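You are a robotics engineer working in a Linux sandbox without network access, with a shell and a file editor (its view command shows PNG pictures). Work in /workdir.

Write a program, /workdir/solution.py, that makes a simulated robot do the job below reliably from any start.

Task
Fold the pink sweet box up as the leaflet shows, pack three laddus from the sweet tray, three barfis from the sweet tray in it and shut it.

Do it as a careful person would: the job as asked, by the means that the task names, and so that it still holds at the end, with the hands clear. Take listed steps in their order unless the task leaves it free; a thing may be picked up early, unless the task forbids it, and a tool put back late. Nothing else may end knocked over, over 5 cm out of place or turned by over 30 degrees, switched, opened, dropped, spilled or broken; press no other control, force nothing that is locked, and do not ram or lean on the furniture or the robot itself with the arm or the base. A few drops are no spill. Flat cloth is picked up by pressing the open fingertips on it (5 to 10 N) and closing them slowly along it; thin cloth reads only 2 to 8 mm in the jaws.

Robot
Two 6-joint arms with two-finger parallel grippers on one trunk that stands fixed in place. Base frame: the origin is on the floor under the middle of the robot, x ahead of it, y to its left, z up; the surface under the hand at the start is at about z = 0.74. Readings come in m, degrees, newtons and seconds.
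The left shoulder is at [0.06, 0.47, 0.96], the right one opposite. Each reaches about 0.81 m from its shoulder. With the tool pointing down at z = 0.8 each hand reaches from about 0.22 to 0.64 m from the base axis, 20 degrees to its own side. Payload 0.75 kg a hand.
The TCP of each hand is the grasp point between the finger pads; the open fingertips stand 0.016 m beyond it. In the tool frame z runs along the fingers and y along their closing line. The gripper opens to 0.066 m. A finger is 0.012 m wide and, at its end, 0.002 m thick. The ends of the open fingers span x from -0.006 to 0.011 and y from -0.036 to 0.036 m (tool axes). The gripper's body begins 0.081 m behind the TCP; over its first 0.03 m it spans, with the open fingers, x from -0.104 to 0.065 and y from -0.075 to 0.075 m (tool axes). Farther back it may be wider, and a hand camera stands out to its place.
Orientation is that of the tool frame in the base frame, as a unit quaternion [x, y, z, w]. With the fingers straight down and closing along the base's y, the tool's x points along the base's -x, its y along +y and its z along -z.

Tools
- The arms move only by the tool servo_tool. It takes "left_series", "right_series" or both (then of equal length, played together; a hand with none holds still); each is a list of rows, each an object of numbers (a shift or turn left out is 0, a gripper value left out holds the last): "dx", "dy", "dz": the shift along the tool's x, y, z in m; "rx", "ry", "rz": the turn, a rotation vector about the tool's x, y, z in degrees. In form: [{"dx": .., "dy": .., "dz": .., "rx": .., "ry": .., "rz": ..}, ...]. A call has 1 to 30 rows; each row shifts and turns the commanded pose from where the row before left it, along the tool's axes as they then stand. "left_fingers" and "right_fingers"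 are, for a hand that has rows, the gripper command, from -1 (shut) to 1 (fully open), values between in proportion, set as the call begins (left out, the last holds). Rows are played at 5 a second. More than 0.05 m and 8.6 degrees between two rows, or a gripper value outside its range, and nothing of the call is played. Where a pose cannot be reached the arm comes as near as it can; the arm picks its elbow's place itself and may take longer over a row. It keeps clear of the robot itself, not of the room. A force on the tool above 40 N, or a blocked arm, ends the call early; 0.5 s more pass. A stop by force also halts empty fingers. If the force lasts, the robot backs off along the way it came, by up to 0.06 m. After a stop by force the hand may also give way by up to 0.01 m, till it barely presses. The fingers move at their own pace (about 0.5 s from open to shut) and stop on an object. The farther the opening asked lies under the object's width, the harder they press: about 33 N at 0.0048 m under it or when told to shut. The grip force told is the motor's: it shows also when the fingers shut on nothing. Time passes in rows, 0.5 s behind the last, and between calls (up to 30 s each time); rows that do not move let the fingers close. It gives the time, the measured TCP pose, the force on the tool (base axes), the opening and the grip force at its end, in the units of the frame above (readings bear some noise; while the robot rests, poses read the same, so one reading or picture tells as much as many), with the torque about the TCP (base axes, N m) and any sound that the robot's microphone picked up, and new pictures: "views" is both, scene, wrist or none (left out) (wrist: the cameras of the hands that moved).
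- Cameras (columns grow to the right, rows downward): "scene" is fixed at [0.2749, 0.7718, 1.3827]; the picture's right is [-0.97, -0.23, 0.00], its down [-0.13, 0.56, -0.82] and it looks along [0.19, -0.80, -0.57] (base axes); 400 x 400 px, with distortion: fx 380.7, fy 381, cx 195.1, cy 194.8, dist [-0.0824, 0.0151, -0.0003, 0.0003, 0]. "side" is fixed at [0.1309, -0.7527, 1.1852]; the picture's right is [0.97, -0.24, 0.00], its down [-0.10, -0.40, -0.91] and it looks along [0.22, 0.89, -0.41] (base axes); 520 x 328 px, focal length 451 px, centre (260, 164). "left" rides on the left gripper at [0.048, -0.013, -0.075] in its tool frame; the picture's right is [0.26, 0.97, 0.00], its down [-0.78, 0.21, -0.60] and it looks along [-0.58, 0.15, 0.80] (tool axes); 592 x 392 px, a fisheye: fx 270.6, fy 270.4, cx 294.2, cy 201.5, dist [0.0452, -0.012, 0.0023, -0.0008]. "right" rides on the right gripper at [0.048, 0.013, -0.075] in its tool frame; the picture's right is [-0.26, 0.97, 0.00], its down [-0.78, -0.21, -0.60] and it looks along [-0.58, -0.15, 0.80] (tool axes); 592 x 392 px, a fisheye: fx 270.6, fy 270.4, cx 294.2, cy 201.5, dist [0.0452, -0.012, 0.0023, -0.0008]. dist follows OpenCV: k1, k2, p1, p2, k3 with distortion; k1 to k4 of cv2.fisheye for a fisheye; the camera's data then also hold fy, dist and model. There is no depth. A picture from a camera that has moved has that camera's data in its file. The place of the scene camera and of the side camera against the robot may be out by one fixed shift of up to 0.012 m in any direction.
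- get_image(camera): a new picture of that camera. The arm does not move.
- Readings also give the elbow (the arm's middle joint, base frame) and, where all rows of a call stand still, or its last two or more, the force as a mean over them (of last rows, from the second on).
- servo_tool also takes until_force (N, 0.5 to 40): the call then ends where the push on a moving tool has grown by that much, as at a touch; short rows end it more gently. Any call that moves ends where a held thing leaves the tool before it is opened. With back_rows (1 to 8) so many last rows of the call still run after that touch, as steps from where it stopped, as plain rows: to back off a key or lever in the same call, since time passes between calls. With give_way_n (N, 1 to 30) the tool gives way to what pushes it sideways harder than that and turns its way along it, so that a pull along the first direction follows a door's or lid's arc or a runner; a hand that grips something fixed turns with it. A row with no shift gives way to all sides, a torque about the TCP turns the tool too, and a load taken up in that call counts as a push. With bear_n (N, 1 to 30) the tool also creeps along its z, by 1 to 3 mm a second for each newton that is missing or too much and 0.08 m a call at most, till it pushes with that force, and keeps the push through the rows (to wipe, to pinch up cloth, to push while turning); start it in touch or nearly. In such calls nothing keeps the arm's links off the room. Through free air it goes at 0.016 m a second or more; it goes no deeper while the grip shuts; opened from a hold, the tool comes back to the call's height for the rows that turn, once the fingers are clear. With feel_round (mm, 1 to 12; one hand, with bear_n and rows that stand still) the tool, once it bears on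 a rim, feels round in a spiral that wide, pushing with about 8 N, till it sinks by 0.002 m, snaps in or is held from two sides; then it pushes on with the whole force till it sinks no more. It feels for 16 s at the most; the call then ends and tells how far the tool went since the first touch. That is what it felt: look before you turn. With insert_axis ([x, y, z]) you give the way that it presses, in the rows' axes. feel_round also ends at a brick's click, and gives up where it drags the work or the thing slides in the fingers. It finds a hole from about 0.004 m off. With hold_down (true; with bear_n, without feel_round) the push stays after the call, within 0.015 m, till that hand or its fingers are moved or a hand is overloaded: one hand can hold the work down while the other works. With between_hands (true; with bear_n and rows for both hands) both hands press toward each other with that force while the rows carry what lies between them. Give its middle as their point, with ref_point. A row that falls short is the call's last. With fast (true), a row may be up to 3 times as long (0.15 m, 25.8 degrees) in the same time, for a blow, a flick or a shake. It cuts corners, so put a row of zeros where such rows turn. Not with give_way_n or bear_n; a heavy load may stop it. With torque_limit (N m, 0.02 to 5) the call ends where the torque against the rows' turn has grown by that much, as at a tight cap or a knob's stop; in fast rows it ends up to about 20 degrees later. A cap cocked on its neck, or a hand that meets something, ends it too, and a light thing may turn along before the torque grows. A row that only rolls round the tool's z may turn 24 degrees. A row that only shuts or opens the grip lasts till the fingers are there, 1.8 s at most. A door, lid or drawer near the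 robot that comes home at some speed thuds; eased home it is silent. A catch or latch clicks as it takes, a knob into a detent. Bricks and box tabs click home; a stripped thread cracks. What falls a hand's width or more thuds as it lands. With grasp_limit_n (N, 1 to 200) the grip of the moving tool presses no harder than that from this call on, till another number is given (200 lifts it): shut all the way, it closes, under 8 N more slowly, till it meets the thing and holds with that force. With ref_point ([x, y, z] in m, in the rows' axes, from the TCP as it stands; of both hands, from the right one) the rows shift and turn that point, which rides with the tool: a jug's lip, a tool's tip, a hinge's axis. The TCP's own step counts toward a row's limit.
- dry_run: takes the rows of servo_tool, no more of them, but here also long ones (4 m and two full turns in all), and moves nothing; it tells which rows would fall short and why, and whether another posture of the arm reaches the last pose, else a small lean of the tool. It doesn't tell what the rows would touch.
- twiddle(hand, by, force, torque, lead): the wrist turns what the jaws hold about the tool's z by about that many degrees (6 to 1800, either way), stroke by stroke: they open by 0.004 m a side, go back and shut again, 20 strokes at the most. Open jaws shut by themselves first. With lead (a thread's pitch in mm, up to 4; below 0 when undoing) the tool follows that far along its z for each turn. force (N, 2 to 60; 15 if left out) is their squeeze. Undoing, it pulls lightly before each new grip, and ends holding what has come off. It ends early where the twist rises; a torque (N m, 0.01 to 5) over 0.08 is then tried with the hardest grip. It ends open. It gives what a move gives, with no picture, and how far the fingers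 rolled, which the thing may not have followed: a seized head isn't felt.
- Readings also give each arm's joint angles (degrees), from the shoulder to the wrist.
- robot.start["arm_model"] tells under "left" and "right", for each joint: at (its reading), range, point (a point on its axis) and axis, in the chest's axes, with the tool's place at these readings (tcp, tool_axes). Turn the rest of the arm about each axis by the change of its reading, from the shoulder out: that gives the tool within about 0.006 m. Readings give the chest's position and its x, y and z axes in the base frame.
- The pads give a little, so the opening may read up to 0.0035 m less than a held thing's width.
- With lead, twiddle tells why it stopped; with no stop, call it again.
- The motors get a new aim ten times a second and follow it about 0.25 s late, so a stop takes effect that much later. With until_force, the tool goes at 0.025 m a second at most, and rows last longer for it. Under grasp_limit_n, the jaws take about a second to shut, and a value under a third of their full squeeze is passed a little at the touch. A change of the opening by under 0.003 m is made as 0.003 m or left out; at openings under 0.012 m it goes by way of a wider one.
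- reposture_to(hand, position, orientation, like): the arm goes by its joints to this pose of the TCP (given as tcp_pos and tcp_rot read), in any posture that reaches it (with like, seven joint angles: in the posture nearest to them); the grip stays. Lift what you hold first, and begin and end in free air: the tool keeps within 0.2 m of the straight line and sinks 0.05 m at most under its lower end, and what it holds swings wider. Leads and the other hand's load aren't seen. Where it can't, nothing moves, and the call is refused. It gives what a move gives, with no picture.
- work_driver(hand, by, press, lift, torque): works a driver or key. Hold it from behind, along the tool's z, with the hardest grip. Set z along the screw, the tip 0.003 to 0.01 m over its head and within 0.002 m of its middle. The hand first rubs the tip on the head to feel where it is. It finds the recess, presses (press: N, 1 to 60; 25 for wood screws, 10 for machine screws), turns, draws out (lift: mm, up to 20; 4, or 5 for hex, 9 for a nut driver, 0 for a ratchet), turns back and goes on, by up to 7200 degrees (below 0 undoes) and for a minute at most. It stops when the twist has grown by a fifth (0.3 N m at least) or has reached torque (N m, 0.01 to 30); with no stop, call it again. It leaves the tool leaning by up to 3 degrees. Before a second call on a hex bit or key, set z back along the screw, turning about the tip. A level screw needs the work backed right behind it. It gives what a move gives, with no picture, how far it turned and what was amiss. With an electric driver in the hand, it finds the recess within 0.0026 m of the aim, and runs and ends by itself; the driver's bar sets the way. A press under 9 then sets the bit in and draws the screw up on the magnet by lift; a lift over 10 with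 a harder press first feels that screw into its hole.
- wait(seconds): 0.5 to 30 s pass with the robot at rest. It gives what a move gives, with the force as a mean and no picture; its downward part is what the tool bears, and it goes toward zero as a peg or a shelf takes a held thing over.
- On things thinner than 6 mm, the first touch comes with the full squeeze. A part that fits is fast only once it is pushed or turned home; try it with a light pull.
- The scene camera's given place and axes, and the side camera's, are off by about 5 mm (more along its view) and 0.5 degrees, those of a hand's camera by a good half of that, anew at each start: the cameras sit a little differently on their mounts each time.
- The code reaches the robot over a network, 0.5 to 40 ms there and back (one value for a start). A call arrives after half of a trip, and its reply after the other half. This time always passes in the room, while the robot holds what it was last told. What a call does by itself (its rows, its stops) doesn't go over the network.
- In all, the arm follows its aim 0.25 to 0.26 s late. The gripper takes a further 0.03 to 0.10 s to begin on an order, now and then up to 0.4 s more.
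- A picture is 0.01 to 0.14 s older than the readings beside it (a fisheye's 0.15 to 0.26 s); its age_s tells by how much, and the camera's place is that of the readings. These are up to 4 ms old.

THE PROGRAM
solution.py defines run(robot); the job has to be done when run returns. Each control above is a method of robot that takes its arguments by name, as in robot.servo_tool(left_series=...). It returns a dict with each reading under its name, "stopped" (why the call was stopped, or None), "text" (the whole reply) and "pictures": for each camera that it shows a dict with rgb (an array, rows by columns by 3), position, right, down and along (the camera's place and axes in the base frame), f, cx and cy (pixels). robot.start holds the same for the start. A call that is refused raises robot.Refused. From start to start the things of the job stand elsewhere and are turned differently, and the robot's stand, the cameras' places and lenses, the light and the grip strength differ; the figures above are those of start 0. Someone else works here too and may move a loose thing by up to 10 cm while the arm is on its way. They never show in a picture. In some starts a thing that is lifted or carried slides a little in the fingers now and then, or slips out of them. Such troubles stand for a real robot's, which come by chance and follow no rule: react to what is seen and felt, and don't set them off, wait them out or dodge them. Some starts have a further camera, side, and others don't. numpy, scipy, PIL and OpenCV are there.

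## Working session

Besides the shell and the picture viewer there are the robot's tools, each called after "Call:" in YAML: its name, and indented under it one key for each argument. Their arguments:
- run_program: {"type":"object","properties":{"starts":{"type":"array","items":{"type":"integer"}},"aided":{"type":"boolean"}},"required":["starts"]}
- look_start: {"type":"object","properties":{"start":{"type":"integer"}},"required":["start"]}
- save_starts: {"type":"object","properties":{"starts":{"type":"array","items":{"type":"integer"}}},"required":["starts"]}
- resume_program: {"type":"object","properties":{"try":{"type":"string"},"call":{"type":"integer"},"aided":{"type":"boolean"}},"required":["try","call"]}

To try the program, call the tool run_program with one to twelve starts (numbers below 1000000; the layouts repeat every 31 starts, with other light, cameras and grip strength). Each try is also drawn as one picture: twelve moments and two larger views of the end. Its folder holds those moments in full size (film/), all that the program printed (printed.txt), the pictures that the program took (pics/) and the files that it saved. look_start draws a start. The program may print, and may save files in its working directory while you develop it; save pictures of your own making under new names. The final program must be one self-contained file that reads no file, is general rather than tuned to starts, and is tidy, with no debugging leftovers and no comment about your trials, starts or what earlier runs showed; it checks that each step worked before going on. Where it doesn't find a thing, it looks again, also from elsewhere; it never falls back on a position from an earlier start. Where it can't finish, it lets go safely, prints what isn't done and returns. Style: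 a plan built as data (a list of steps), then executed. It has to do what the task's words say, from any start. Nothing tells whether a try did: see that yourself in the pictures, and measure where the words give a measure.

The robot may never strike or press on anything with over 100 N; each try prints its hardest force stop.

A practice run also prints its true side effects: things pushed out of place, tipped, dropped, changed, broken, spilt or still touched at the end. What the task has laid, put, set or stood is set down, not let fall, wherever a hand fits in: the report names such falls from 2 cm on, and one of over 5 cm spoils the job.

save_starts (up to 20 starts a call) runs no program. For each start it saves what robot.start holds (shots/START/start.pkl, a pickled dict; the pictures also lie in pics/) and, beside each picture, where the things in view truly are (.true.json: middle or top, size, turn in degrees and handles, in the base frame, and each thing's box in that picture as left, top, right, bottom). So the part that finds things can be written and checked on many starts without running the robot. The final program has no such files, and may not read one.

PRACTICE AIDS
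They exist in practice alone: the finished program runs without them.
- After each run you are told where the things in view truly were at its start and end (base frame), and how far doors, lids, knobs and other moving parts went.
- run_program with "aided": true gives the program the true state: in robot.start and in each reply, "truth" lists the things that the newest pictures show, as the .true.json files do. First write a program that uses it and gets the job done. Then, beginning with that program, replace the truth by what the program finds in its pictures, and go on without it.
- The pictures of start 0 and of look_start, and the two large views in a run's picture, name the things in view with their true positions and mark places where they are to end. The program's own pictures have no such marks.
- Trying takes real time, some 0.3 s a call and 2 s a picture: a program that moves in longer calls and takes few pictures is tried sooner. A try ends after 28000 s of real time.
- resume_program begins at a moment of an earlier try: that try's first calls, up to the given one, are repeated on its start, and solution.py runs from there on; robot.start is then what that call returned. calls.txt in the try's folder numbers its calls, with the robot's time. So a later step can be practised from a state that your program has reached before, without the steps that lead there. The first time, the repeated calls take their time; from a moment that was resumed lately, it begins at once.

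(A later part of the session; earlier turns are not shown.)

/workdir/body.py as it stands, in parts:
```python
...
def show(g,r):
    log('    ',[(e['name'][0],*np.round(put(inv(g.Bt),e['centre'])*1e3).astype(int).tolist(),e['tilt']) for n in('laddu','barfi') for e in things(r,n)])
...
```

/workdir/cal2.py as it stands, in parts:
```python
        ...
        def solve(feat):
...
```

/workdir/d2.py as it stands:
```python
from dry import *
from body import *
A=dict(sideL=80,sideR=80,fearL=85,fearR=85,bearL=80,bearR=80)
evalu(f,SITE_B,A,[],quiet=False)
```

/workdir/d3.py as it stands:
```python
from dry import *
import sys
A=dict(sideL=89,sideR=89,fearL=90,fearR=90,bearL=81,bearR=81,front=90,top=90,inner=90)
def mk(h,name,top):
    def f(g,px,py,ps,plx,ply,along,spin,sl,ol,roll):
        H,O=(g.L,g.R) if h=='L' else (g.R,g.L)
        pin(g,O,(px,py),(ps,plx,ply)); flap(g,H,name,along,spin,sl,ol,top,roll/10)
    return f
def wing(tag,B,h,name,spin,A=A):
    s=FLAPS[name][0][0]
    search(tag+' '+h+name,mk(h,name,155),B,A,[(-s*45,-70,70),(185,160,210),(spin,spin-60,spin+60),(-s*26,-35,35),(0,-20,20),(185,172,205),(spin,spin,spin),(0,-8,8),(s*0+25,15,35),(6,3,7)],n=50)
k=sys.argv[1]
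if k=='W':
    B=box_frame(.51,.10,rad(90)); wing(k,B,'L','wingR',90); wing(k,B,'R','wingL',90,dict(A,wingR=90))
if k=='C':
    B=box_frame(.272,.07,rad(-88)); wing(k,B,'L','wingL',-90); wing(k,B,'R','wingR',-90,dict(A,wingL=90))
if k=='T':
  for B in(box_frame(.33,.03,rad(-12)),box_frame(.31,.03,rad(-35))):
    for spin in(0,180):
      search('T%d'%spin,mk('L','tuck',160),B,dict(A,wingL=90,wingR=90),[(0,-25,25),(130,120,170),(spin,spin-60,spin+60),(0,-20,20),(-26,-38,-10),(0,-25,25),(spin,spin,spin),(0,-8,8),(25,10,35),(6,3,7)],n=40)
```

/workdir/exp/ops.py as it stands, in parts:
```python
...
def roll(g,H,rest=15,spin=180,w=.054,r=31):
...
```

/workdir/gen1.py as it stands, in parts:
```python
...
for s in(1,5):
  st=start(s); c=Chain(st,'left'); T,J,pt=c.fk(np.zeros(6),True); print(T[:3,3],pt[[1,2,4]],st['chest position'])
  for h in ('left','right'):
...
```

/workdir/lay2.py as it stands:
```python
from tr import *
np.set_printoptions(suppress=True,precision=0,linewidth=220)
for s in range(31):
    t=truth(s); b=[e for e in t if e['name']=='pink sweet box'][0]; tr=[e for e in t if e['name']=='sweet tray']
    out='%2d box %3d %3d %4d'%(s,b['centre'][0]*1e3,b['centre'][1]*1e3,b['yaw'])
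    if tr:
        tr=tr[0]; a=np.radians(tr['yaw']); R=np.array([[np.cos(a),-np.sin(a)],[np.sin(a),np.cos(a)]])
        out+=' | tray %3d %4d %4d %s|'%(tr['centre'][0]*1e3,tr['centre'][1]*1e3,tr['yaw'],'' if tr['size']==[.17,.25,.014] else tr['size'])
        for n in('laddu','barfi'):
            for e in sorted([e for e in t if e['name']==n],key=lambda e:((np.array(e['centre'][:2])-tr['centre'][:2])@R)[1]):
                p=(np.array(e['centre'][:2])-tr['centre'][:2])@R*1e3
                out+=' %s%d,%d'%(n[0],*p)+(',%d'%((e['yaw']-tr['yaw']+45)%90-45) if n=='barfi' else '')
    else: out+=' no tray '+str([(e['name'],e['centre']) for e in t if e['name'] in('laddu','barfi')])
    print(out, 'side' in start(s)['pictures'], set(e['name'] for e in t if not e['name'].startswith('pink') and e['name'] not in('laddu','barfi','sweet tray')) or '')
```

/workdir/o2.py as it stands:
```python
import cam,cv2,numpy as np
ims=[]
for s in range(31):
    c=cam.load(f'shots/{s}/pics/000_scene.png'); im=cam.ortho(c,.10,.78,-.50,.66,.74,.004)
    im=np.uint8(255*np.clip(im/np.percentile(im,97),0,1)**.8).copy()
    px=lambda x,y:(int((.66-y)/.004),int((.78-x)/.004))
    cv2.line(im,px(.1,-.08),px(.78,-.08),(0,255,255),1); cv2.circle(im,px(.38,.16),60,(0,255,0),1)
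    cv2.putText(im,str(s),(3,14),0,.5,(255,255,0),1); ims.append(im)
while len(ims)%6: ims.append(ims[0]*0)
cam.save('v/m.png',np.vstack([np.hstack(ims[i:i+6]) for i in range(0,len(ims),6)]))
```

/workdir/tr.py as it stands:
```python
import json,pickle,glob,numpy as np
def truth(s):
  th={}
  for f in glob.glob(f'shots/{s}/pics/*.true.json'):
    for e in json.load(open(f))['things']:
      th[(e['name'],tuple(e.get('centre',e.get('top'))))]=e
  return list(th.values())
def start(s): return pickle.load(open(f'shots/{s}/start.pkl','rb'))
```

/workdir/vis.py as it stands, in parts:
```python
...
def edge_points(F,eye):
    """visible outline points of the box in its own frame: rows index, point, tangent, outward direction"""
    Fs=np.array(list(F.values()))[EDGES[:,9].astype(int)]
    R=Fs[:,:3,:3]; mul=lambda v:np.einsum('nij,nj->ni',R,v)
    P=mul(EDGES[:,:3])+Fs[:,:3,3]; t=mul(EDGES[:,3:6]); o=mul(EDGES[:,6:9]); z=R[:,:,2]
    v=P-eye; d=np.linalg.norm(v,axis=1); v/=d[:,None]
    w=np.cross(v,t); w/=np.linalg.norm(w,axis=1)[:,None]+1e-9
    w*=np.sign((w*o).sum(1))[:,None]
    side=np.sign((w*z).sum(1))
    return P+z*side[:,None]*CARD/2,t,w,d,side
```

```bash
cd /workdir; df -h . | tail -1; du -sh runs; mv c1.py d1.py d2.py d3.py ex.py fin1.py fin2.py flex.py gen1.py id1.py id2.py jl.py kp1.py kp2.py lay.py o1.py o2.py pl2.py plat.py st1.py lay2.py old2/ ; mkdir -p src
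cat > src/a_geometry.py <<'E'
"""Folds the pink sweet box, packs three laddus and three barfis in it and shuts it.

Lengths are in metres and angles in degrees, but joint angles are in radians and places on the
blank in millimetres. The box's frame lies on the table under the middle of its base, with X to
the right and Y toward the lid. Poses are 4 x 4 matrices.
"""
from collections import namedtuple
from itertools import product

import cv2
import numpy as np
from scipy.optimize import least_squares
from scipy.spatial import cKDTree
from scipy.spatial.transform import Rotation

MM = 0.001
X, Y, UP = np.eye(3)
NO_PUSH = np.zeros(3)
TABLE = 0.74


class Trouble(Exception):
    """A step cannot go on as planned."""


# ------------------------------------------------------------------------------------- geometry

def sin(degrees):
    return np.sin(np.radians(degrees))


def cos(degrees):
    return np.cos(np.radians(degrees))


def mm(*values):
    return np.array(values, float) * MM


def length(vectors):
    return np.linalg.norm(vectors, axis=-1)


def unit(vectors):
    vectors = np.asarray(vectors, float)
    return vectors / (length(vectors)[..., None] + 1e-12)


def ramp(value, low, high):
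    return np.clip((value - low) / (high - low), 0, 1)


def wrap(degrees, period=360):
    return (degrees + period / 2) % period - period / 2


def rotation(vector):
    """The rotation matrix of a rotation vector in degrees."""
    return cv2.Rodrigues(np.radians(vector, dtype=float))[0]


def frame(axes=np.eye(3), origin=(0, 0, 0)):
    pose = np.eye(4)
    pose[:3, :3], pose[:3, 3] = axes, origin
    return pose


def inverse(pose):
    return frame(pose[:3, :3].T, -pose[:3, :3].T @ pose[:3, 3])


def put(pose, points):
    return np.asarray(points, float) @ pose[:3, :3].T + pose[:3, 3]


def at(axes, place, point):
    """The pose with these axes that has its own `point` at `place`."""
    return frame(axes, place - axes @ point)


def shifted(pose, shift):
    return frame(origin=shift) @ pose


def about(centre, axis, degrees):
    return at(rotation(axis * degrees), centre, centre)


def on_table(x, y, yaw):
    return frame(rotation(UP * yaw), (x, y, TABLE))


def yaw_of(pose):
    return np.degrees(np.arctan2(pose[1, 0], pose[0, 0]))


def gap(start, end):
    """The shift and the rotation vector that lead from one pose to another."""
    turn = cv2.Rodrigues(end[:3, :3] @ start[:3, :3].T)[0].ravel()
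    return np.r_[end[:3, 3] - start[:3, 3], np.degrees(turn)]


def is_near(pose, other, distance, degrees):
    step = gap(pose, other)
    return length(step[:3]) <= distance and length(step[3:]) <= degrees


def line(start, end, step, turn_step, point=np.zeros(3)):
    """Poses after `start` up to `end`, on which `point` goes straight."""
    first, last, turn = put(start, point), put(end, point), gap(start, end)[3:]
    count = max(1, int(np.ceil(max(length(last - first) / step, length(turn) / turn_step))))
    return [at(rotation(turn * part) @ start[:3, :3], first + (last - first) * part, point)
            for part in np.arange(1, count + 1) / count]


def tool_axes(z, x):
    z = unit(z)
    x = unit(x - z * (z @ x))
    return np.c_[x, np.cross(z, x), z]


def leaning(spin, lean_x=0, lean_y=0):
    """Axes of a hand whose x runs at `spin` from X and which leans so far toward X and Y."""
    slope = np.tan(np.radians([lean_x, lean_y]))
    return tool_axes(-np.r_[slope, 1], np.array([cos(spin), sin(spin), 0]))


def grid(*spans, step):
    """Points that fill a block; each span is (low, high)."""
    ticks = [np.linspace(low, high, int((high - low) / step) + 2) for low, high in spans]
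    return np.array(list(product(*ticks)))
E
cat > src/b_arm.py <<'E'
# -------------------------------------------------------------------------------------- the arms

SHOULDER = {'left': np.array([0.06, 0.47, 0.96]), 'right': np.array([0.06, -0.47, 0.96])}
JOINT_AXES = (UP, Y, Y, UP, Y, UP)
LINKS = np.array([[0, 0, 0], [0.0595, 0, 0.3], [0, 0, 0.2], [0, 0, 0.1], [0, 0, 0.105],
                  [0, 0, 0.095]])
UPPER_ARM, FOREARM, HAND = np.hypot(0.0595, 0.3), 0.3, 0.2
ELBOW_SET = np.arctan2(0.0595, 0.3)
JOINT_LOW = np.radians([-170, -102, 26, -167, 15, -167])
JOINT_HIGH = np.radians([170, 68, 175, 167, 116, 167])
DEAD_BAND = np.radians([0.05, 0.72, 0.40, 0.18, 0.2, 0.18])
STIFFNESS = np.array([68, 350, 380, 60, 90, 10.0])
SAG_PER_TORQUE = np.radians([0, 0.17, 0.08, 0.65, 0.8, 0])
LINK_MASSES = np.array([0, 0.8, 0.35, 0.4, 0.1, 0.7])
WIDE_OPEN = 0.066

# What the hands keep clear of: the robot's platform and the leaflet that leans at the far side.
PLATFORM_EDGE, PLATFORM_TOP = 0.18, 0.835
LEAFLET_FOOT, LEAFLET_LEAN = 0.625, 20
HAND_BODY = np.r_[grid((-0.045, 0.03), (-0.075, 0.075), (-0.12, -0.081), step=0.02),
                  grid((-0.125, -0.045), (-0.025, 0.025), (-0.15, -0.087), step=0.02),
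                  grid((0.03, 0.065), (-0.03, 0.03), (-0.11, -0.07), step=0.02),
                  grid((-0.035, 0.035), (-0.04, 0.04), (-0.22, -0.12), step=0.03),
                  grid((-0.015, 0.015), (-0.02, 0.02), (-0.08, -0.01), step=0.03)]


def chain(arm, joints):
    """The tool's pose, and each joint's axis and place."""
    axes, place, joint_axes, places = np.eye(3), SHOULDER[arm], [], []
    for axis, link, angle in zip(JOINT_AXES, LINKS, np.degrees(joints)):
        joint_axes.append(axes @ axis)
        places.append(place)
        axes = axes @ rotation(axis * angle)
        place = place + axes @ link
    return frame(axes, place), np.array(joint_axes), np.array(places)


def tool_pose(arm, joints):
    return chain(arm, joints)[0]


def joints_for(arm, pose):
    wrist = pose[:3, 3] - HAND * pose[:3, 2] - SHOULDER[arm]
    waist = np.arctan2(wrist[1], wrist[0])
    bend = np.arccos(np.clip((wrist @ wrist - UPPER_ARM ** 2 - FOREARM ** 2)
                             / (2 * UPPER_ARM * FOREARM), -1, 1))
    shoulder = (np.arctan2(length(wrist[:2]), wrist[2]) - ELBOW_SET
                - np.arctan2(FOREARM * np.sin(bend), UPPER_ARM + FOREARM * np.cos(bend)))
    elbow = bend + ELBOW_SET
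    forearm = rotation(UP * np.degrees(waist)) @ rotation(Y * np.degrees(shoulder + elbow))
    rest = forearm.T @ pose[:3, :3]
    return np.array([waist, shoulder, elbow, np.arctan2(rest[1, 2], rest[0, 2]),
                     np.arccos(np.clip(rest[2, 2], -1, 1)), np.arctan2(rest[2, 1], -rest[2, 0])])


def sag(arm, joints):
    """How far the joints give under the arm's own weight."""
    pose, axes, places = chain(arm, joints)
    middles = np.r_[(places[:-1] + places[1:]) / 2, [put(pose, [-0.01, 0, -0.11])]]
    weights = np.outer(LINK_MASSES, -9.81 * UP)
    torques = [np.cross(middles[j:] - places[j], weights[j:]).sum(0) @ axes[j] for j in range(6)]
    return SAG_PER_TORQUE * torques


def joint_path(arm, start, end):
    """Tool poses, a row apart, on the straight way between two postures."""
    count = 1
    while True:
        poses = [tool_pose(arm, joints) for joints in np.linspace(start, end, count + 1)]
        steps = np.array([gap(*pair) for pair in zip(poses, poses[1:])])
        excess = max(length(steps[:, :3]).max() / 0.035, length(steps[:, 3:]).max() / 7.5,
                     np.degrees(np.abs(end - start).max()) / count / 12)
        if excess <= 1:
            return poses[1:]
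        count = int(np.ceil(count * excess))


def room(arm, poses):
    """What a path leaves to spare at joints and obstacles: the least of degrees and millimetres."""
    joints = np.array([joints_for(arm, pose) for pose in poses])
    jump = np.abs(np.diff(joints, axis=0)).max(initial=0)
    x, _, z = np.concatenate([put(pose, HAND_BODY) for pose in poses]).T
    platform = np.maximum(x - PLATFORM_EDGE, z - PLATFORM_TOP).min()
    leaflet = ((LEAFLET_FOOT - x) * cos(LEAFLET_LEAN) + (z - TABLE) * sin(LEAFLET_LEAN)).min()
    spare = min((joints - JOINT_LOW).min(), (JOINT_HIGH - joints).min(), np.pi / 2 - jump)
    return min(np.degrees(spare), min(platform, leaflet) / MM - 12)


def arms_apart(left_pose, right_pose):
    """The least distance between the two hands and forearms."""
    clouds = []
    for arm, pose in (('left', left_pose), ('right', right_pose)):
        places = chain(arm, joints_for(arm, pose))[2]
        forearm = np.linspace(places[2], places[4], 12)[:, None] + 0.035 * np.r_[np.eye(3), -np.eye(3)]
        clouds.append(np.r_[put(pose, HAND_BODY), forearm.reshape(-1, 3)])
    return cKDTree(clouds[0]).query(clouds[1])[0].min()


def tip(finger=0, opening=0.0):
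    """The end of the finger on the tool's -y or +y side, or the middle between both (0)."""
    return np.array([0.0035, finger * opening / 2, 0.014])


def low_corner(axes, finger=0, opening=0.0):
    """The point of a fingertip that meets a level surface first."""
    return tip(finger, opening) + X * np.clip(-30 * axes[2, 0], -1, 1) * 0.004


def finger_thickness(height):
    return 0.003 + 0.39 * height


def finger_surface(finger, opening):
    height = np.arange(0, 0.075, 0.002)
    edges = (-0.0015 - 0.40 * height, 0.0035 - 0.06 * height, 0.0085 + 0.28 * height)
    faces = (0 * height, finger_thickness(height))
    return np.concatenate([np.c_[x, finger * (opening / 2 + y), 0.014 - height]
                           for x, y in product(edges, faces)])
E
cat > src/c_shapes.py <<'E'
# ------------------------------------------------------------------------------------ the things

class Panel:
    """A convex sheet that turns about a crease of its parent; given as it lies in the blank."""

    def __init__(self, parent, pivot, axis, corners):
        corners = np.array(corners, np.float32)
        if cv2.contourArea(corners, oriented=True) < 0:
            corners = corners[::-1]
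        self.parent, self.pivot, self.axis = parent, mm(*pivot, 0), np.r_[axis, 0.0]
        self.corners = np.c_[corners * MM, np.zeros(len(corners))]
        self.sides = np.roll(self.corners, -1, axis=0) - self.corners
        self.normals = np.cross(unit(self.sides), UP)
        self.rim = self.rim_points(0.02)[0]

    def rim_points(self, step, phase=0.0):
        """Points round the rim and the side that each lies on."""
        counts = np.maximum(length(self.sides) // step, 1).astype(int)
        side = np.repeat(np.arange(len(counts)), counts)
        part = np.concatenate([(np.arange(count) + phase) / count for count in counts])
        return self.corners[side] + part[:, None] * self.sides[side], side

    def outside(self, points):
        """How far these points lie outside the rim (below 0: inside)."""
        return (points @ self.normals.T - (self.corners * self.normals).sum(1)).max(-1)


class Shape:
    """Hinged panels of one colour, the first of which lies level at `height` over the table."""

    def __init__(self, colour, height, thickness, panels):
        self.colour, self.height, self.thickness, self.panels = colour, height, thickness, panels
        rows = []
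        for index, panel in enumerate(panels.values()):
            points, side = panel.rim_points(0.005, 0.5)
            rows.append((np.full(len(side), index), points, panel.normals[side]))
        self.edge_panel, self.edge_points, self.edge_normals = map(np.concatenate, zip(*rows))

    def frames(self, angles):
        frames = {}
        for name, panel in self.panels.items():
            if panel.parent is None:
                frames[name] = frame(origin=UP * self.height)
            else:
                frames[name] = frames[panel.parent] @ about(panel.pivot, panel.axis, angles[name])
        return frames

    def rims(self, angles):
        frames = self.frames(angles)
        return [put(frames[name], panel.rim) for name, panel in self.panels.items()]

    def points(self, pose, angles):
        return put(pose, np.concatenate(self.rims(angles)))

    def crease(self, name, angles):
        """A point on a panel's crease and the axis about which the panel folds."""
        panel = self.panels[name]
        parent = self.frames(angles)[panel.parent]
        return put(parent, panel.pivot), parent[:3, :3] @ panel.axis

    def depths(self, frames, eye, targets, margin):
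        """How far behind each target its line of sight meets each panel (inf: not at all)."""
        depths = []
        for name, panel in self.panels.items():
            into = inverse(frames[name])
            start = put(into, eye)
            rays = put(into, targets) - start
            part = -start[2] / (rays[:, 2] + 1e-12)
            met = (part > 0) & (panel.outside(start + part[:, None] * rays) < margin)
            depths.append(np.where(met, (part - 1) * length(rays), np.inf))
        return np.array(depths)


CARD = 0.0028
SIGN = {'left': -1, 'right': 1}
OTHER = {'left': 'right', 'right': 'left'}


def box_panels():
    def strip(half_width, start, end):
        return [(-half_width, start), (half_width, start), (half_width, end), (-half_width, end)]

    panels = {
        'base': Panel(None, (0, 0), (1, 0), strip(91.5, -69, 69)),
        'front': Panel('base', (0, -69), (-1, 0), strip(91.5, -114, -69)),
        'top': Panel('front', (0, -114), (-1, 0), strip(88, -120.8, -114)),
        'inner': Panel('top', (0, -120.8), (-1, 0), strip(88, -165, -120.8)),
        'back': Panel('base', (0, 69), (1, 0), strip(91.5, 69, 114)),
        'lid': Panel('back', (0, 114), (1, 0), strip(86.8, 114, 242)),
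        'tuck': Panel('lid', (0, 242), (1, 0), [(-82, 242), (82, 242), (72, 281), (-72, 281)]),
    }
    wall = [(91.5, -65.7), (136.5, -65.7), (136.5, 65.7), (91.5, 65.7)]
    front_ear = [(94.5, -65.7), (94.5, -126), (126, -126), (135, -109), (135, -65.7)]
    back_ear = [(94.5, 65.7), (94.5, 117), (126, 117), (135, 99), (135, 65.7)]
    wing = [(86.8, 119), (104, 127), (117, 143), (125, 162), (125, 222), (86.8, 238)]
    for side, sign in SIGN.items():
        mirror = np.array([sign, 1])
        panels[f'{side} side'] = Panel('base', (sign * 91.5, 0), (0, -sign), wall * mirror)
        panels[f'{side} front ear'] = Panel(f'{side} side', (0, -65.7), (-1, 0), front_ear * mirror)
        panels[f'{side} back ear'] = Panel(f'{side} side', (0, 65.7), (1, 0), back_ear * mirror)
        panels[f'{side} wing'] = Panel('lid', (sign * 86.8, 0), (0, -sign), wing * mirror)
    return panels


def rounded_rectangle(half_width, half_length, radius):
    return [((half_width - radius) * np.sign(cos(middle)) + radius * cos(angle),
             (half_length - radius) * np.sign(sin(middle)) + radius * sin(angle))
            for middle in (45, 135, 225, 315) for angle in np.linspace(middle - 45, middle + 45, 4)]


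BOX = Shape('card', CARD / 2, CARD, box_panels())
FLAT = {name: 0.0 for name in BOX.panels}
BLANK_MIDDLE = mm(0, 58, 0)
INSIDE = mm(80, 54)

TRAY = Shape('tray', 0.013, 0.002,
             {'rim': Panel(None, (0, 0), (1, 0), rounded_rectangle(85, 125, 18))})
TRAY_FLOOR = 0.004

# A sweet: its height, how high the fingertips take it, and points whose hull is its outline.
Kind = namedtuple('Kind', 'height grip hull')
KINDS = {
    'laddu': Kind(0.033, 0.0095, unit(grid((-1, 1), (-1, 1), (-1, 1), step=0.45)) * mm(17.5, 17.5, 16.5)
                  + mm(0, 0, 16.5)),
    'barfi': Kind(0.020, 0.0045, grid((-0.018, 0.018), (-0.018, 0.018), (0, 0.02), step=1)),
}
Sweet = namedtuple('Sweet', 'kind pose')
E
```

```text
/dev/vda        252G  1.8G   80G   3% /
331M	runs
```

```bash
cd /workdir; cat > src/d_vision.py <<'E'
# ---------------------------------------------------------------------------------------- seeing

WORK_AREA = grid((0.14, 0.62), (-0.46, 0.52), (0, 0), step=0.005)[::2]
Edges = namedtuple('Edges', 'panel point pixel normal outline')
Fit = namedtuple('Fit', 'pose angles cameras information matched support')


def sample(image, pixels):
    pixels = pixels.astype(np.float32)
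    return cv2.remap(image, pixels[..., 0], pixels[..., 1], cv2.INTER_LINEAR)


def camera_pose(picture):
    left, _, right = np.linalg.svd(np.c_[picture['right'], picture['down'], picture['along']])
    return frame(left @ right, picture['position'])


class View:
    """A picture, the pose of its camera, and what each pixel seems to show."""

    def __init__(self, picture, pose):
        self.lens, self.pose = picture, pose
        colours = cv2.GaussianBlur(picture['rgb'].astype(np.float32), (0, 0), 0.8)
        self.logs = np.log(colours + 12)
        red, green, blue = np.moveaxis(self.logs, -1, 0)
        pink, warm, light = red + blue - 2 * green, red - blue, colours.sum(-1)
        wood = (warm > 0.33) & (np.abs(pink) < 0.14) & (light > 90)
        wood_warm, wood_light = ((np.median(warm[wood]), np.median(light[wood]))
                                 if wood.sum() > 500 else (0.58, 250))
        card = ramp(pink, 0.12, 0.2) * ramp(light, 55, 85)
        sweet = ramp(-pink, 0.22, 0.32) * ramp(light, 70, 110)
        laddu = sweet * ramp(warm - wood_warm, 0, 0.15)
        other = (1 - card) * (1 - sweet)
        table = other * ramp(warm - wood_warm, -0.28, -0.16) * ramp(light, 50, 80)
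        pale = (other - table) * ramp(light / wood_light, 1.2, 1.5)
        background = table + cv2.morphologyEx(pale, cv2.MORPH_OPEN, np.ones((9, 9)))
        known = card + sweet + table + pale
        self.shows = {'card': card, 'tray': pale + sweet, 'laddu': laddu, 'barfi': sweet - laddu}
        self.around = {'card': background, 'tray': table + card,
                       'laddu': known - laddu, 'barfi': known - sweet + laddu}
        self.near = {colour: cv2.dilate(self.shows[colour], np.ones((7, 7)))
                     for colour in ('card', 'tray')}
        self.votes = {colour: (self.shows[colour] - self.around[colour])[::2, ::2].copy()
                      for colour in self.shows}
        # The floor and the leaflet are pale too: only what stands out counts for the tray.
        self.votes['tray'] -= np.maximum(cv2.blur(self.votes['tray'], (61, 61)), 0)

    def pixels(self, points, camera=None):
        x, y, z = put(inverse(self.pose if camera is None else camera), points).T
        lens, k = self.lens, self.lens.get('dist')
        if lens.get('model') == 'fisheye':
            radius = np.hypot(x, y) + 1e-12
            angle = np.arctan2(radius, z)
            gain = angle / radius * np.polyval([*k[::-1], 1], np.minimum(angle, 1.5) ** 2)
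            u, v = x * gain, y * gain
        else:
            u, v = x / np.maximum(z, 0.01), y / np.maximum(z, 0.01)
            if k is not None:
                gain = np.polyval([k[4], k[1], k[0], 1], np.minimum(u * u + v * v, 1))
                u, v = u * gain, v * gain
        return np.c_[lens['f'] * u + lens['cx'], lens.get('fy', lens['f']) * v + lens['cy']]

    def cover(self, colour, outlines):
        """Pixels of this colour, less those of the background, inside these outlines."""
        votes = self.votes[colour]
        mask = np.zeros(votes.shape, np.uint8)
        for outline in outlines:
            cv2.fillPoly(mask, [np.int32(outline * 8)], 1, shift=4)
        return 4 * cv2.mean(votes, mask)[0] * cv2.countNonZero(mask)

    def cover_shape(self, colour, pose, rims):
        pixels = self.pixels(put(pose, np.concatenate(rims)))
        return self.cover(colour, np.split(pixels, np.cumsum([len(rim) for rim in rims])[:-1]))

    def outline(self, sweet):
        pixels = self.pixels(put(sweet.pose, KINDS[sweet.kind].hull))
        return cv2.convexHull(pixels.astype(np.float32))

    def places(self, colour, height):
        """The places of the work area, at this height over the table, that show this colour."""
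        points = WORK_AREA + UP * (TABLE + height)
        return points[sample(self.shows[colour], self.pixels(points)[None])[0] > 0.5]

    def edges(self, shape, pose, angles, camera):
        """The points where a panel should stand out from what lies behind it."""
        frames = {name: pose @ part for name, part in shape.frames(angles).items()}
        stack, eye = np.array(list(frames.values()))[shape.edge_panel], camera[:3, 3]
        axes, face = stack[:, :3, :3], stack[:, :3, 2]
        points = np.einsum('nij,nj->ni', axes, shape.edge_points) + stack[:, :3, 3]
        outward = np.einsum('nij,nj->ni', axes, shape.edge_normals)
        along = np.cross(face, outward)
        across = unit(np.cross(points - eye, along))
        across *= np.sign((across * outward).sum(1))[:, None]
        skin = np.sign((across * face).sum(1))[:, None] * shape.thickness / 2
        points = points + face * skin

        def nearest(offset, margin=0.0):
            depths = shape.depths(frames, eye, points + across * offset, margin)
            depths[shape.edge_panel, np.arange(len(points))] = np.inf
            return depths.min(0)

        behind = np.minimum(nearest(0.002), nearest(0.005))
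        pixel = self.pixels(points, camera)
        normal = unit(self.pixels(points + along * MM, camera) - pixel)[:, ::-1] * [1, -1]
        normal *= np.sign((normal * (self.pixels(points + across * MM, camera) - pixel)).sum(1))[:, None]
        framed = ((pixel > 3) & (pixel < np.array(self.logs.shape[1::-1]) - 4)).all(1)
        keep = framed & (behind > 0.006) & (nearest(0, 0.0015) > -0.004)
        return Edges(shape.edge_panel[keep], (shape.edge_points + UP * skin)[keep], pixel[keep],
                     normal[keep], np.isinf(behind[keep]))

    def match(self, colour, edges, reach):
        """For each edge point: how far off the picture's edge is, how clear, and if it is in sight."""
        if not len(edges.pixel):
            return np.zeros((3, 0))
        offsets = np.arange(-reach, reach + 1.0)

        def profile(image, shift):
            return sample(image, edges.pixel[:, None] + edges.normal[:, None] * (offsets + shift)[:, None])

        before, change, after = (length(profile(self.logs, shift + 1) - profile(self.logs, shift - 1))
                                 for shift in (-1, 0, 1))
        near, around = self.near[colour], self.around[colour]
        beyond = np.where(edges.outline[:, None], profile(around, 3), profile(near, 6))
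        clear = (profile(near, -5) * (1 - profile(around, -3)) * beyond * ramp(change, 0.04, 0.3)
                 * (change >= before) * (change > after))
        best = np.arange(len(clear)), (clear * np.exp(-0.7 * (offsets / reach) ** 2)).argmax(1)
        peak = (after - before) / (2 * (2 * change - before - after) + 1e-6)
        sight = np.minimum(profile(near + around, -6), profile(near + around, 6))[:, reach]
        return offsets[best[1]] + np.clip(peak[best], -1, 1), clear[best], sight > 0.5


def climb(score, start, steps, rounds):
    """Pattern search for the greatest score; returns it and its place."""
    best, steps = np.array(start, float), np.diag(steps)
    value = score(best)
    for _ in range(rounds):
        while True:
            trials = best + np.r_[steps, -steps]
            values = [score(trial) for trial in trials]
            if max(values) <= value:
                break
            best, value = trials[np.argmax(values)], max(values)
        steps = steps / 2
    return value, best


def fit_area(views, shape, angles, guesses, stride):
    """The pose, near one of the guesses, in which the shape best covers its colour."""
    rims = shape.rims(angles)
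    middle = np.concatenate(rims).mean(0) * [1, 1, 0]

    def pose(place):
        return on_table(*place) @ frame(origin=-middle)

    def score(place):
        return sum(view.cover_shape(shape.colour, pose(place), rims) for view in views)

    results = [climb(score, (*put(guess, middle)[:2], yaw_of(guess)), (stride, stride, 400 * stride), 4)
               for guess in guesses]
    return pose(max(results, key=lambda result: result[0])[1])


def search(views, shape, angles):
    """The shape's pose anywhere in the work area; None if its colour does not show."""
    places = np.concatenate([view.places(shape.colour, 0.01) for view in views])
    if len(places) < 40:
        return None
    middle = shape.points(np.eye(4), angles).mean(0) * [1, 1, 0]
    guesses = [on_table(*np.median(places, axis=0)[:2], yaw) @ frame(origin=-middle)
               for yaw in range(0, 360, 30)]
    return fit_area(views, shape, angles, guesses, 0.02)


def likeness(views, shape, pose, angles):
    """How well the pictures show the shape like this, by its area and by its edges."""
    total = 0
    for view in views:
        _, clear, sight = view.match(shape.colour, view.edges(shape, pose, angles, view.pose), 3)
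        total += view.cover_shape(shape.colour, pose, shape.rims(angles)) + 30 * (clear - 0.45)[sight].sum()
    return total


def fit_edges(views, shape, pose, angles, spreads, reaches, pose_spread=(0.01, 4),
              camera_spread=(0.001, 0.25)):
    """Lays the shape's edges on those in the pictures; the spreads tell how far each part may give."""
    scale = np.r_[np.repeat(pose_spread, (2, 1)), list(spreads.values()),
                  np.tile(np.repeat(camera_spread, 3), len(views))]

    def state(x):
        place, turns, errors = np.split(x * scale, [3, 3 + len(spreads)])
        return (shifted(pose @ frame(rotation(UP * place[2])), (*place[:2], 0)),
                {**angles, **{name: angles[name] + turn for name, turn in zip(spreads, turns)}},
                [frame(rotation(error[3:]) @ view.pose[:3, :3], view.pose[:3, 3] + error[:3])
                 for view, error in zip(views, errors.reshape(-1, 6))])

    def across(x, all_edges):
        moved, turned, cameras = state(x)
        frames, out = moved @ np.array(list(shape.frames(turned).values())), []
        for view, camera, edges in zip(views, cameras, all_edges):
            stack = frames[edges.panel]
            points = np.einsum('nij,nj->ni', stack[:, :3, :3], edges.point) + stack[:, :3, 3]
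            out.append((view.pixels(points, camera) * edges.normal).sum(1))
        return np.concatenate(out)

    x, prior = np.zeros(len(scale)), np.eye(len(scale))
    for reach in reaches:
        moved, turned, cameras = state(x)
        all_edges = [view.edges(shape, moved, turned, camera) for view, camera in zip(views, cameras)]
        offset, clear, sight = np.concatenate(
            [view.match(shape.colour, edges, reach) for view, edges in zip(views, all_edges)], axis=1)
        outline = np.concatenate([edges.outline for edges in all_edges])
        here = across(x, all_edges)
        slopes = np.array([across(x + 0.01 * step, all_edges) - here for step in prior]).T / 0.01
        change = np.zeros(len(x))
        for _ in range(4):
            miss = offset - slopes @ change
            weight = clear * np.where(outline, 0.4, 0.1) / (1 + (miss / max(reach / 4, 1)) ** 2)
            information = slopes.T @ (slopes * weight[:, None]) + prior
            change = np.linalg.solve(information, slopes.T @ (weight * offset) - x)
        x = x + change
    matched = (clear > 0.3) & (np.abs(miss) < 2.5) & (sight > 0)
    return Fit(*state(x), information / np.outer(scale, scale), matched.sum(),
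               matched[outline].sum() / max(sight[outline].sum(), 1))


def fit_box(views, pose, angles, ranges):
    """The box near `pose`; `ranges` gives (least, most) for the creases whose angles are in doubt."""
    angles = dict(angles)
    spreads = {name: 12 if name in ranges else 2 for name in angles if angles[name] or name in ranges}
    pose = fit_area(views, BOX, angles, [pose], 0.008)
    for _ in range(2 if ranges else 1):
        if ranges:
            pose = fit_edges(views, BOX, pose, angles, spreads, (10, 6, 4)).pose
        for name, (least, most) in ranges.items():
            angles[name] = max([angles[name], *np.arange(least, most + 1, 5.0)], key=lambda angle: likeness(
                views, BOX, pose, {**angles, name: angle}))
        fit = fit_edges(views, BOX, pose, angles, spreads, (10, 6, 4, 3))
        pose = fit.pose
        angles.update({name: fit.angles[name] for name in ranges})
    return fit._replace(angles=angles)


def is_good(fit):
    return fit.matched >= 20 and fit.support >= 0.55


def fit_tray(view, guess):
    """The tray near `guess`, or round the sweets on it, or wherever it is; None if it is not seen."""
    sweets = np.r_[view.places('laddu', 0.02), view.places('barfi', 0.02)]
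    middles = [sweets.mean(0)[:2]] if len(sweets) else []
    middles += list(product((0.35, 0.47), (-0.3, -0.18, -0.06)))
    everywhere = [on_table(*middle, yaw) for middle in middles for yaw in (0, 60, 120)]
    for guesses in ([] if guess is None else [[guess]]) + [everywhere[:3], everywhere]:
        fit = fit_edges([view], TRAY, fit_area([view], TRAY, {}, guesses, 0.016), {}, {}, (14, 8, 5, 3))
        if is_good(fit):
            return fit.pose
    return None


def fit_sweet(view, kind, place):
    """The sweet of this kind near `place`, and the share of its outline that its colour fills."""
    def sweet(x):
        return Sweet(kind, shifted(on_table(*x), UP * TRAY_FLOOR))

    def score(x):
        return view.cover(kind, [view.outline(sweet(x))])

    turns, turn_step = ((0, 30, 60), 16) if kind == 'barfi' else ((0,), 0)
    value, best = max((climb(score, (*place[:2], yaw), (0.006, 0.006, turn_step), 5) for yaw in turns),
                      key=lambda result: result[0])
    return sweet(best), value / max(cv2.contourArea(view.outline(sweet(best))), 1)


def find_sweets(view, kind):
    places, found = view.places(kind, TRAY_FLOOR + KINDS[kind].height / 2), []
    while len(places) >= 12:
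        crowd = cKDTree(places).query_ball_point(places, 0.016, return_length=True)
        if crowd.max() < 12:
            break
        start = places[crowd.argmax()]
        sweet, share = fit_sweet(view, kind, start)
        if share > 0.35 and all(length(gap(sweet.pose, other.pose)[:2]) > 0.025 for other in found):
            found.append(sweet)
        places = places[length(places - start) > 0.026]
    return found
E
cat > build <<'E'
#!/bin/bash
cd /workdir; python - <<'P'
import glob
open('final.py','w').write('\n\n'.join(open(f).read() for f in sorted(glob.glob('src/*.py'))))
P
E
chmod +x build; ./build; cat > t1.py <<'E'
from final import *
import tr,time
np.set_printoptions(suppress=True,precision=1,linewidth=200)
def tpose(th,n):
    b=[e for e in th if e['name']==n]
    return on_table(*b[0]['centre'][:2],b[0]['yaw']) if b else None
for s in range(31):
    st=tr.start(s); th=tr.truth(s); B=tpose(th,'pink sweet box'); t0=time.time()
    V={n:View(p,camera_pose(p)) for n,p in st['pictures'].items()}; t1=time.time()
    P=search([V[n] for n in('left','right','scene')],BOX,FLAT); t2=time.time()
    out=[s,(gap(B,P)*[1e3,1e3,1,1,1,1])[[0,1,5]]]
    v=V['left']; p=fit_area([v],BOX,FLAT,[P],.016); f=fit_edges([v],BOX,p,FLAT,{},(24,16,10,6,4,3),(1e-5,1e-3),(.02,4)); t3=time.time()
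    out+=[f.matched,'%.2f'%f.support,gap(v.pose,B@inverse(p)@f.cameras[0])*[1e3,1e3,1e3,1,1,1]]
    v=V['right']; T=fit_tray(v,None); Tt=tpose(th,'sweet tray'); t4=time.time()
    out+=['tray',None if T is None else '?' if Tt is None else np.r_[gap(Tt,T)[:2]*1e3,wrap(yaw_of(T)-yaw_of(Tt),180)],[len(find_sweets(v,k)) for k in KINDS]]; t5=time.time()
    print(*out,np.diff([t0,t1,t2,t3,t4,t5]) if s<2 else '')
E
python t1.py
```

```text
0 [-21.9  -8.7   2. ] 212 0.87 [-5.2 -5.8 -6.5  2.8 -3.7 -0.8] tray [-13.2   4.9   1.6] [3, 3] [0.1 0.5 0.1 0.  0.1]
1 [26.2 25.9 -3. ] 227 0.86 [-4.3  1.1  2.4 -4.7  2.4  2.8] tray [-11.2  16.8   1.7] [3, 1] [0.1 0.5 0.1 0.  0. ]
2 [ 8.2 12.5 -2. ] 202 0.89 [-1.5 -5.   3.6 -2.2  0.2  2.7] tray ? [3, 3] 
3 [-7.1 -6.5 -2. ] 157 0.98 [-3.4  1.7 -1.5  1.1 -1.8  1.9] tray [9.1 3.3 3. ] [3, 3] 
4 [ -9.3 105.3 177. ] 95 0.40 [ 380.3  239.9  -40.3  -14.1  -11.  -176.8] tray None [6, 0] 
5 [ 0.6 -6.3  1. ] 178 0.96 [-4.9  3.9  0.6  0.7 -0.7 -2.1] tray [-12.4 -10.7  -1. ] [3, 3] 
6 [-24.8 -11.6   5. ] 215 0.82 [-6.8  0.4  1.3  3.8 -3.4 -5.1] tray [11.4 -5.5 -1.4] [3, 3] 
7 [  9.3 -11.7  -2. ] 177 0.89 [2.7 4.1 1.5 1.4 1.3 1.5] tray ? [2, 3] 
8 [16.5  4.7  0. ] 180 0.94 [-7.3  5.6  6.  -2.4  1.8  0. ] tray ? [2, 3] 
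9 [-1.6 -0.9  1. ] 217 0.85 [-3.3  0.8 -7.9  0.1 -0.5 -2.8] tray [  7.5 -17.2   0.3] [3, 2] 
10 [ 7.9 16.  -1. ] 197 0.82 [-8.2 -5.6  4.5 -1.7  0.3 -0.1] tray ? [3, 3] 
11 [-15.2  -0.7   3. ] 221 0.89 [ 5.  -0.7  1.4  1.  -0.4 -3.8] tray [ 12.  -26.8   1.8] [3, 3] 
12 [ -3.7 -23.3   1. ] 191 0.92 [10.9  2.  -2.6  3.   1.2  0.8] tray [ 5.1 18.8 -0.8] [2, 1] 
13 [ -2.3 -11.1  -1. ] 195 0.91 [-0.5 -4.1 -1.7  2.  -0.5  0.7] tray [2.5 5.1 2.4] [3, 3] 
14 [-22.9   6.2   5. ] 172 0.95 [-9.1 -4.2 -4.8  0.1 -3.6 -5.5] tray [-8.5 13.6 -4.4] [3, 3] 
15 [ 4.8 19.7  0. ] 188 0.93 [-2.6 -0.4 -4.6 -3.4  0.  -0.4] tray ? [3, 2] 
16 [11.3 20.2  0. ] 143 0.79 [-3.4 -8.6 -6.5 -1.8  0.9  0.2] tray [14.9 30.3 -5.8] [0, 3] 
17 [10.8 12.1 -4. ] 184 0.92 [-2.3  1.5  1.2 -2.1  0.8  3.3] tray [-11.7   0.9   0.8] [2, 3] 
18 [-18.8   6.1  -2. ] 183 0.92 [-6.7 -5.2 -2.9 -0.7 -3.4  2.2] tray [  8.9 -22.4   5.7] [3, 3] 
19 [109.6  64.4 180. ] 49 0.23 [392.2 206.4   0.8  -3.2  -0.9 178.1] tray ? [3, 3] 
20 [ -1.4 -10.5   3. ] 178 0.95 [-2.5 10.3  0.6  0.8  0.1 -2.1] tray ? [2, 3] 
21 [18.7 -8.3  1. ] 164 0.95 [ 1.2  7.5 -0.5  0.3  2.8 -0.5] tray [-9.5 -2.6  0.5] [3, 3] 
22 [ 1.3 12.3  0. ] 168 0.62 [-2.   7.4 -8.5  2.4 -1.2 -1.6] tray [-4.9 10.1  0.9] [3, 1] 
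23 [ 1.1 -5.7  0. ] 204 0.94 [-3.3  3.4  0.3  0.3 -0.1  0. ] tray [-13.3   2.2  -0.6] [1, 3] 
24 [-3.1  1.1  0. ] 181 0.82 [-7.4 -2.5 -2.5  0.7 -1.5 -3. ] tray [  7.7 -18.1   2.9] [3, 3] 
25 [-14.7  -5.7  -1. ] 221 0.94 [-6.3 -2.7  1.2  0.9 -3.4  0.9] tray [ -2.5 -13.3  -1.7] [3, 3] 
26 [ 9.3  3.5 -1. ] 153 0.91 [ 5.7 -0.  -0.5 -0.8  2.4  1.1] tray ? [3, 2] 
27 [-25.1 -12.3   4. ] 190 0.93 [ -1.5   1.6 -10.    2.3  -2.8  -4.2] tray [-1.2  2.3  5.1] [3, 3] 
28 [5.6 2.1 1. ] 179 0.95 [-4.9  3.5  5.8 -0.2  0.6 -1.6] tray ? [3, 3] 
29 [-15.7  -5.3   0. ] 177 0.89 [-2.4  0.9 -4.7  0.8 -2.4 -1.1] tray [ 15.8 -14.    0.2] [3, 3] 
30 [16.  -3.3  0. ] 202 0.81 [0.7 0.2 0.2 0.8 2.3 0.5] tray [-4.6  3.  -1.2] [3, 2] 
```

```bash
cd /workdir; python - <<'E'
import re
s=open('src/d_vision.py').read()
s=s.replace("""        wood = (warm > 0.33) & (np.abs(pink) < 0.14) & (light > 90)
        wood_warm, wood_light = ((np.median(warm[wood]), np.median(light[wood]))
                                 if wood.sum() > 500 else (0.58, 250))
""","""        wood = (warm > 0.3) & (np.abs(pink) < 0.14) & (light > 90)
        wood_warm, wood_light = 0.58, 250
        if wood.sum() > 500:
            wood &= warm > np.percentile(warm[wood], 92) - 0.22
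            wood_warm, wood_light = np.median(warm[wood]), np.median(light[wood])
""")
a=s.index('def fit_area'); b=s.index('def likeness')
s=s[:a]+'''def fit_area(views, shape, angles, guesses, stride):
    """The poses, each near a guess, in which the shape best covers its colour; the best first."""
    rims = shape.rims(angles)
    middle = np.concatenate(rims).mean(0) * [1, 1, 0]

    def pose(place):
        return on_table(*place) @ frame(origin=-middle)

    def score(place):
        return sum(view.cover_shape(shape.colour, pose(place), rims) for view in views)

    results = [climb(score, (*put(guess, middle)[:2], yaw_of(guess)), (stride, stride, 400 * stride), 4)
               for guess in guesses]
    poses = []
    for _, place in sorted(results, key=lambda result: -result[0]):
        if not any(is_near(pose(place), other, 0.02, 12) for other in poses):
            poses.append(pose(place))
    return poses


def search_box(views, angles):
    """The likeliest poses of the box in the whole work area."""
    places = np.concatenate([view.places('card', 0.01) for view in views])
    if len(places) < 40:
        return []
    middle = BOX.points(np.eye(4), angles).mean(0) * [1, 1, 0]
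    guesses = [on_table(*np.median(places, axis=0)[:2], yaw) @ frame(origin=-middle)
               for yaw in range(0, 360, 30)]
    return fit_area(views, BOX, angles, guesses, 0.02)[:3]


'''+s[b:]
s=s.replace("pose = fit_area(views, BOX, angles, [pose], 0.008)","pose = fit_area(views, BOX, angles, [pose], 0.008)[0]")
s=s.replace("""        fit = fit_edges([view], TRAY, fit_area([view], TRAY, {}, guesses, 0.016), {}, {}, (14, 8, 5, 3))
""","""        pose = fit_area([view], TRAY, {}, guesses, 0.016)[0]
        fit = fit_edges([view], TRAY, pose, {}, {}, (14, 8, 5, 3))
""")
s=s.replace('''def is_good(fit):''','''def fit_camera(view, guess):
    """Where the camera truly is, as the flat blank near `guess` tells."""
    pose = fit_area([view], BOX, FLAT, [guess], 0.016)[0]
    return fit_edges([view], BOX, pose, FLAT, {}, (24, 16, 10, 6, 4, 3), (1e-5, 1e-3), (0.02, 4))


def is_good(fit):''')
open('src/d_vision.py','w').write(s)
E
cat > src/e_motion.py <<'E'
# ---------------------------------------------------------------------------------------- moving

ROWS_PER_CALL = 30
DOWN = leaning(180)
Move = namedtuple('Move', 'path opening push', defaults=(None, None))


class Hand:
    """One arm. The poses and forces that it takes and gives are in the box's frame."""

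    def __init__(self, job, name):
        self.job, self.name, self.sign = job, name, SIGN[name]
        self.offsets, self.mount = np.zeros(6), np.eye(4)
        self.point, self.push, self.give = tip(), NO_PUSH, np.zeros(6)
        self.take_over(0.8)
        if is_near(frame(self.command[:3, :3]), frame(DOWN), 0, 2):
            self.command[:3, :3] = DOWN

    def take_over(self, sagged):
        """Goes on from where the arm is; the robot's own command lies this share of the sag above."""
        read = joints_for(self.name, self.read_pose())
        self.command = tool_pose(self.name, read - sagged * sag(self.name, read))
        self.aim, self.lead, self.bias = read + self.offsets, np.zeros(6), np.zeros(6)

    def reading(self, name):
        return self.job.reply[f'{self.name}_{name}']

    def read_pose(self):
        return frame(Rotation.from_quat(self.reading('tcp_rot')).as_matrix(), self.reading('tcp_pos'))

    def joints(self):
        return joints_for(self.name, self.read_pose()) + self.offsets

    def pose(self):
        return self.job.local(tool_pose(self.name, self.joints()))

    def goal(self):
        return self.job.local(tool_pose(self.name, self.aim))

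    def miss(self):
        return put(self.pose(), self.point) - put(self.goal(), self.point)

    def at(self, axes, place):
        return at(axes, place, self.point)

    def told_mount(self):
        return inverse(self.read_pose()) @ camera_pose(self.job.reply['pictures'][self.name])

    def view(self):
        camera = tool_pose(self.name, self.joints()) @ self.told_mount() @ self.mount
        return View(self.job.reply['pictures'][self.name], camera)

    def pushes(self, move):
        """The force for each pose of a move; a single force is built up along the way."""
        last = self.push @ self.job.box[:3, :3]
        push = last if move.push is None else np.asarray(move.push, float)
        return push if push.ndim == 2 else np.linspace(last, push, len(move.path) + 1)[1:]

    def rows(self, path, pushes):
        """Rows that lead the soft joints by what their sag, their friction and the push take up."""
        commands = [self.command]
        for pose, push in zip(path, pushes):
            pose, self.push = self.job.box @ pose, self.job.box[:3, :3] @ push
            joints = joints_for(self.name, pose)
            _, axes, places = chain(self.name, joints)
            give = (np.cross(put(pose, self.point) - places, self.push) * axes).sum(1) / STIFFNESS
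            self.lead = np.clip(self.lead + 8 * (joints - self.aim) + 3 * (give - self.give),
                                -DEAD_BAND, DEAD_BAND)
            self.aim, self.give = joints, give
            asked = joints - self.offsets + self.lead + self.bias + give - sag(self.name, joints)
            commands += line(commands[-1], tool_pose(self.name, asked), 0.045, 8.2)
        self.command = commands[-1]
        steps = [gap(np.eye(4), inverse(start) @ end) for start, end in zip(commands, commands[1:])]
        return [dict(zip(('dx', 'dy', 'dz', 'rx', 'ry', 'rz'), map(float, step))) for step in steps]

    def straight(self, poses, step=0.01):
        path = [self.goal()]
        for pose in poses:
            path += line(path[-1], pose, step, 6, self.point)
        return path[1:]

    def by_joints(self, pose):
        end = joints_for(self.name, self.job.box @ pose)
        return [self.job.local(step) for step in joint_path(self.name, self.aim, end)]

    def move(self, path, opening=None, push=None, **options):
        self.job.play({self: Move(path, opening, push)}, **options)

    def through(self, poses, step=0.01, **options):
        self.move(self.straight(poses, step), **options)

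    def swing(self, pose, **options):
        self.move(self.by_joints(pose), free=True, **options)

    def stay(self, rows, **options):
        self.move([self.goal()] * rows, **options)

    def rise(self, height):
        if length(self.push) > 8:
            self.stay(2, push=NO_PUSH)
        self.through([shifted(self.goal(), UP * height)], 0.02, push=NO_PUSH)

    def let_go(self, opening, back):
        """Opens the fingers and draws them back along their length."""
        self.stay(2, opening=opening, push=NO_PUSH)
        self.through([self.goal() @ frame(origin=-UP * back)], 0.02)

    def grip(self, least, most, rows=3, **options):
        self.stay(rows, opening=0, **options)
        self.check_hold(least, most)

    def check_hold(self, least, most=WIDE_OPEN):
        if not least <= self.reading('opening') <= most:
            raise Trouble(f'the {self.name} hand does not hold what it should')


class Job:
    """The robot, and what is known of the things on the table."""

    def __init__(self, robot):
        self.robot, self.reply = robot, robot.start
        self.box, self.angles = on_table(0, 0, 0), dict(FLAT)
        self.tray = self.tray_home = None
        self.packed, self.sightings, self.sounds = [], [], ''
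        self.hands = {name: Hand(self, name) for name in SIGN}
        self.left, self.right = self.hands.values()

    def local(self, pose):
        return inverse(self.box) @ pose

    def panel(self, name, **angles):
        return BOX.frames({**self.angles, **angles})[name]

    def wait(self, seconds):
        self.reply = self.robot.wait(seconds=seconds)

    def play(self, moves, free=False, look=False, holding=False, **options):
        """Plays the moves of one or both hands together.

        free: they end in free air, so that what they miss by can be made up for from now on.
        look: the hands come to rest and take pictures. holding: a lost hold is trouble.
        """
        moves = {hand: move._replace(push=hand.pushes(move)) for hand, move in moves.items()}
        series = {hand: hand.rows(move.path, move.push) for hand, move in moves.items()}
        count = max(map(len, series.values())) + (2 if look else 0)
        for hand, move in moves.items():
            series[hand] += [{'dx': 0.0}] * (count - len(series[hand]))
            if move.opening is not None:
                options[f'{hand.name}_fingers'] = float(np.clip(2 * move.opening / WIDE_OPEN - 1, -1, 1))
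        for first in range(0, count, ROWS_PER_CALL):
            last = first + ROWS_PER_CALL
            self.reply = self.robot.servo_tool(
                **{f'{hand.name}_series': rows[first:last] for hand, rows in series.items()},
                **options, **({'views': 'wrist'} if look and last >= count else {}))
            self.sounds += str(self.reply.get('heard') or '')
            stopped = self.reply['stopped']
            fell_short = any('out of reach' in name for name in self.reply)
            if stopped or fell_short:
                for hand in moves:
                    hand.take_over(0.15)
                if stopped and (holding or 'held thing' not in stopped):
                    raise Trouble(stopped)
                if stopped:
                    rest = {hand: self.rest_of(hand, move) for hand, move in moves.items()}
                    return self.play(rest, free, look, **options)
                if last < count:
                    raise Trouble('a pose is out of reach')
                return
        for hand in moves if free else ():
            hand.bias = np.clip(hand.bias + 0.5 * (hand.aim - hand.joints()), -0.03, 0.03)

    @staticmethod
    def rest_of(hand, move):
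        here = hand.pose()
        done = np.argmin([length(gap(here, pose) * np.repeat([1, 0.002], 3)) for pose in move.path])
        return Move(move.path[done:], None, move.push[done:])
E
cat > src/f_looking.py <<'E'
# --------------------------------------------------------------------------------------- looking

# The direction, in tool axes, in which a hand's camera sees best past the fingers.
CLEAR_SIGHT = unit([-0.40, 0, 0.92])
CAMERA_PLACE = np.array([0.048, 0, -0.075])
WORK_MIDDLE = np.array([0.35, 0.10, 0.77])

# Places of the left and the right camera from which the box is watched; the first are the hands' home.
WATCH_POSTS = (((0.28, 0.31, 1.03), (0.28, -0.15, 1.03)),
               ((0.25, 0.21, 1.10), (0.25, -0.04, 1.10)),
               ((0.36, 0.36, 1.06), (0.36, -0.12, 1.06)))

# Places of a hand's camera, and headings, from which the flat blank is sighted.
SURVEY_POSTS = {
    'left': (((0.24, 0.14, 1.08), 0), ((0.42, 0.30, 1.02), -110), ((0.33, 0.02, 1.00), 50),
             ((0.44, 0.14, 0.99), 100), ((0.30, 0.30, 0.97), -50)),
    'right': (((0.25, 0.00, 1.08), 10), ((0.44, -0.06, 1.04), 100), ((0.32, 0.05, 0.98), -30),
              ((0.34, -0.14, 1.00), 70), ((0.40, 0.03, 1.00), 140)),
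}
OFFSET_SPREAD = np.radians([2, 1.5, 1.5, 4, 2, 4])
MOUNT_SPREAD = np.repeat([0.003, 0.3], 3)
POSE_NOISE = np.repeat([0.0007, 0.15], 3)
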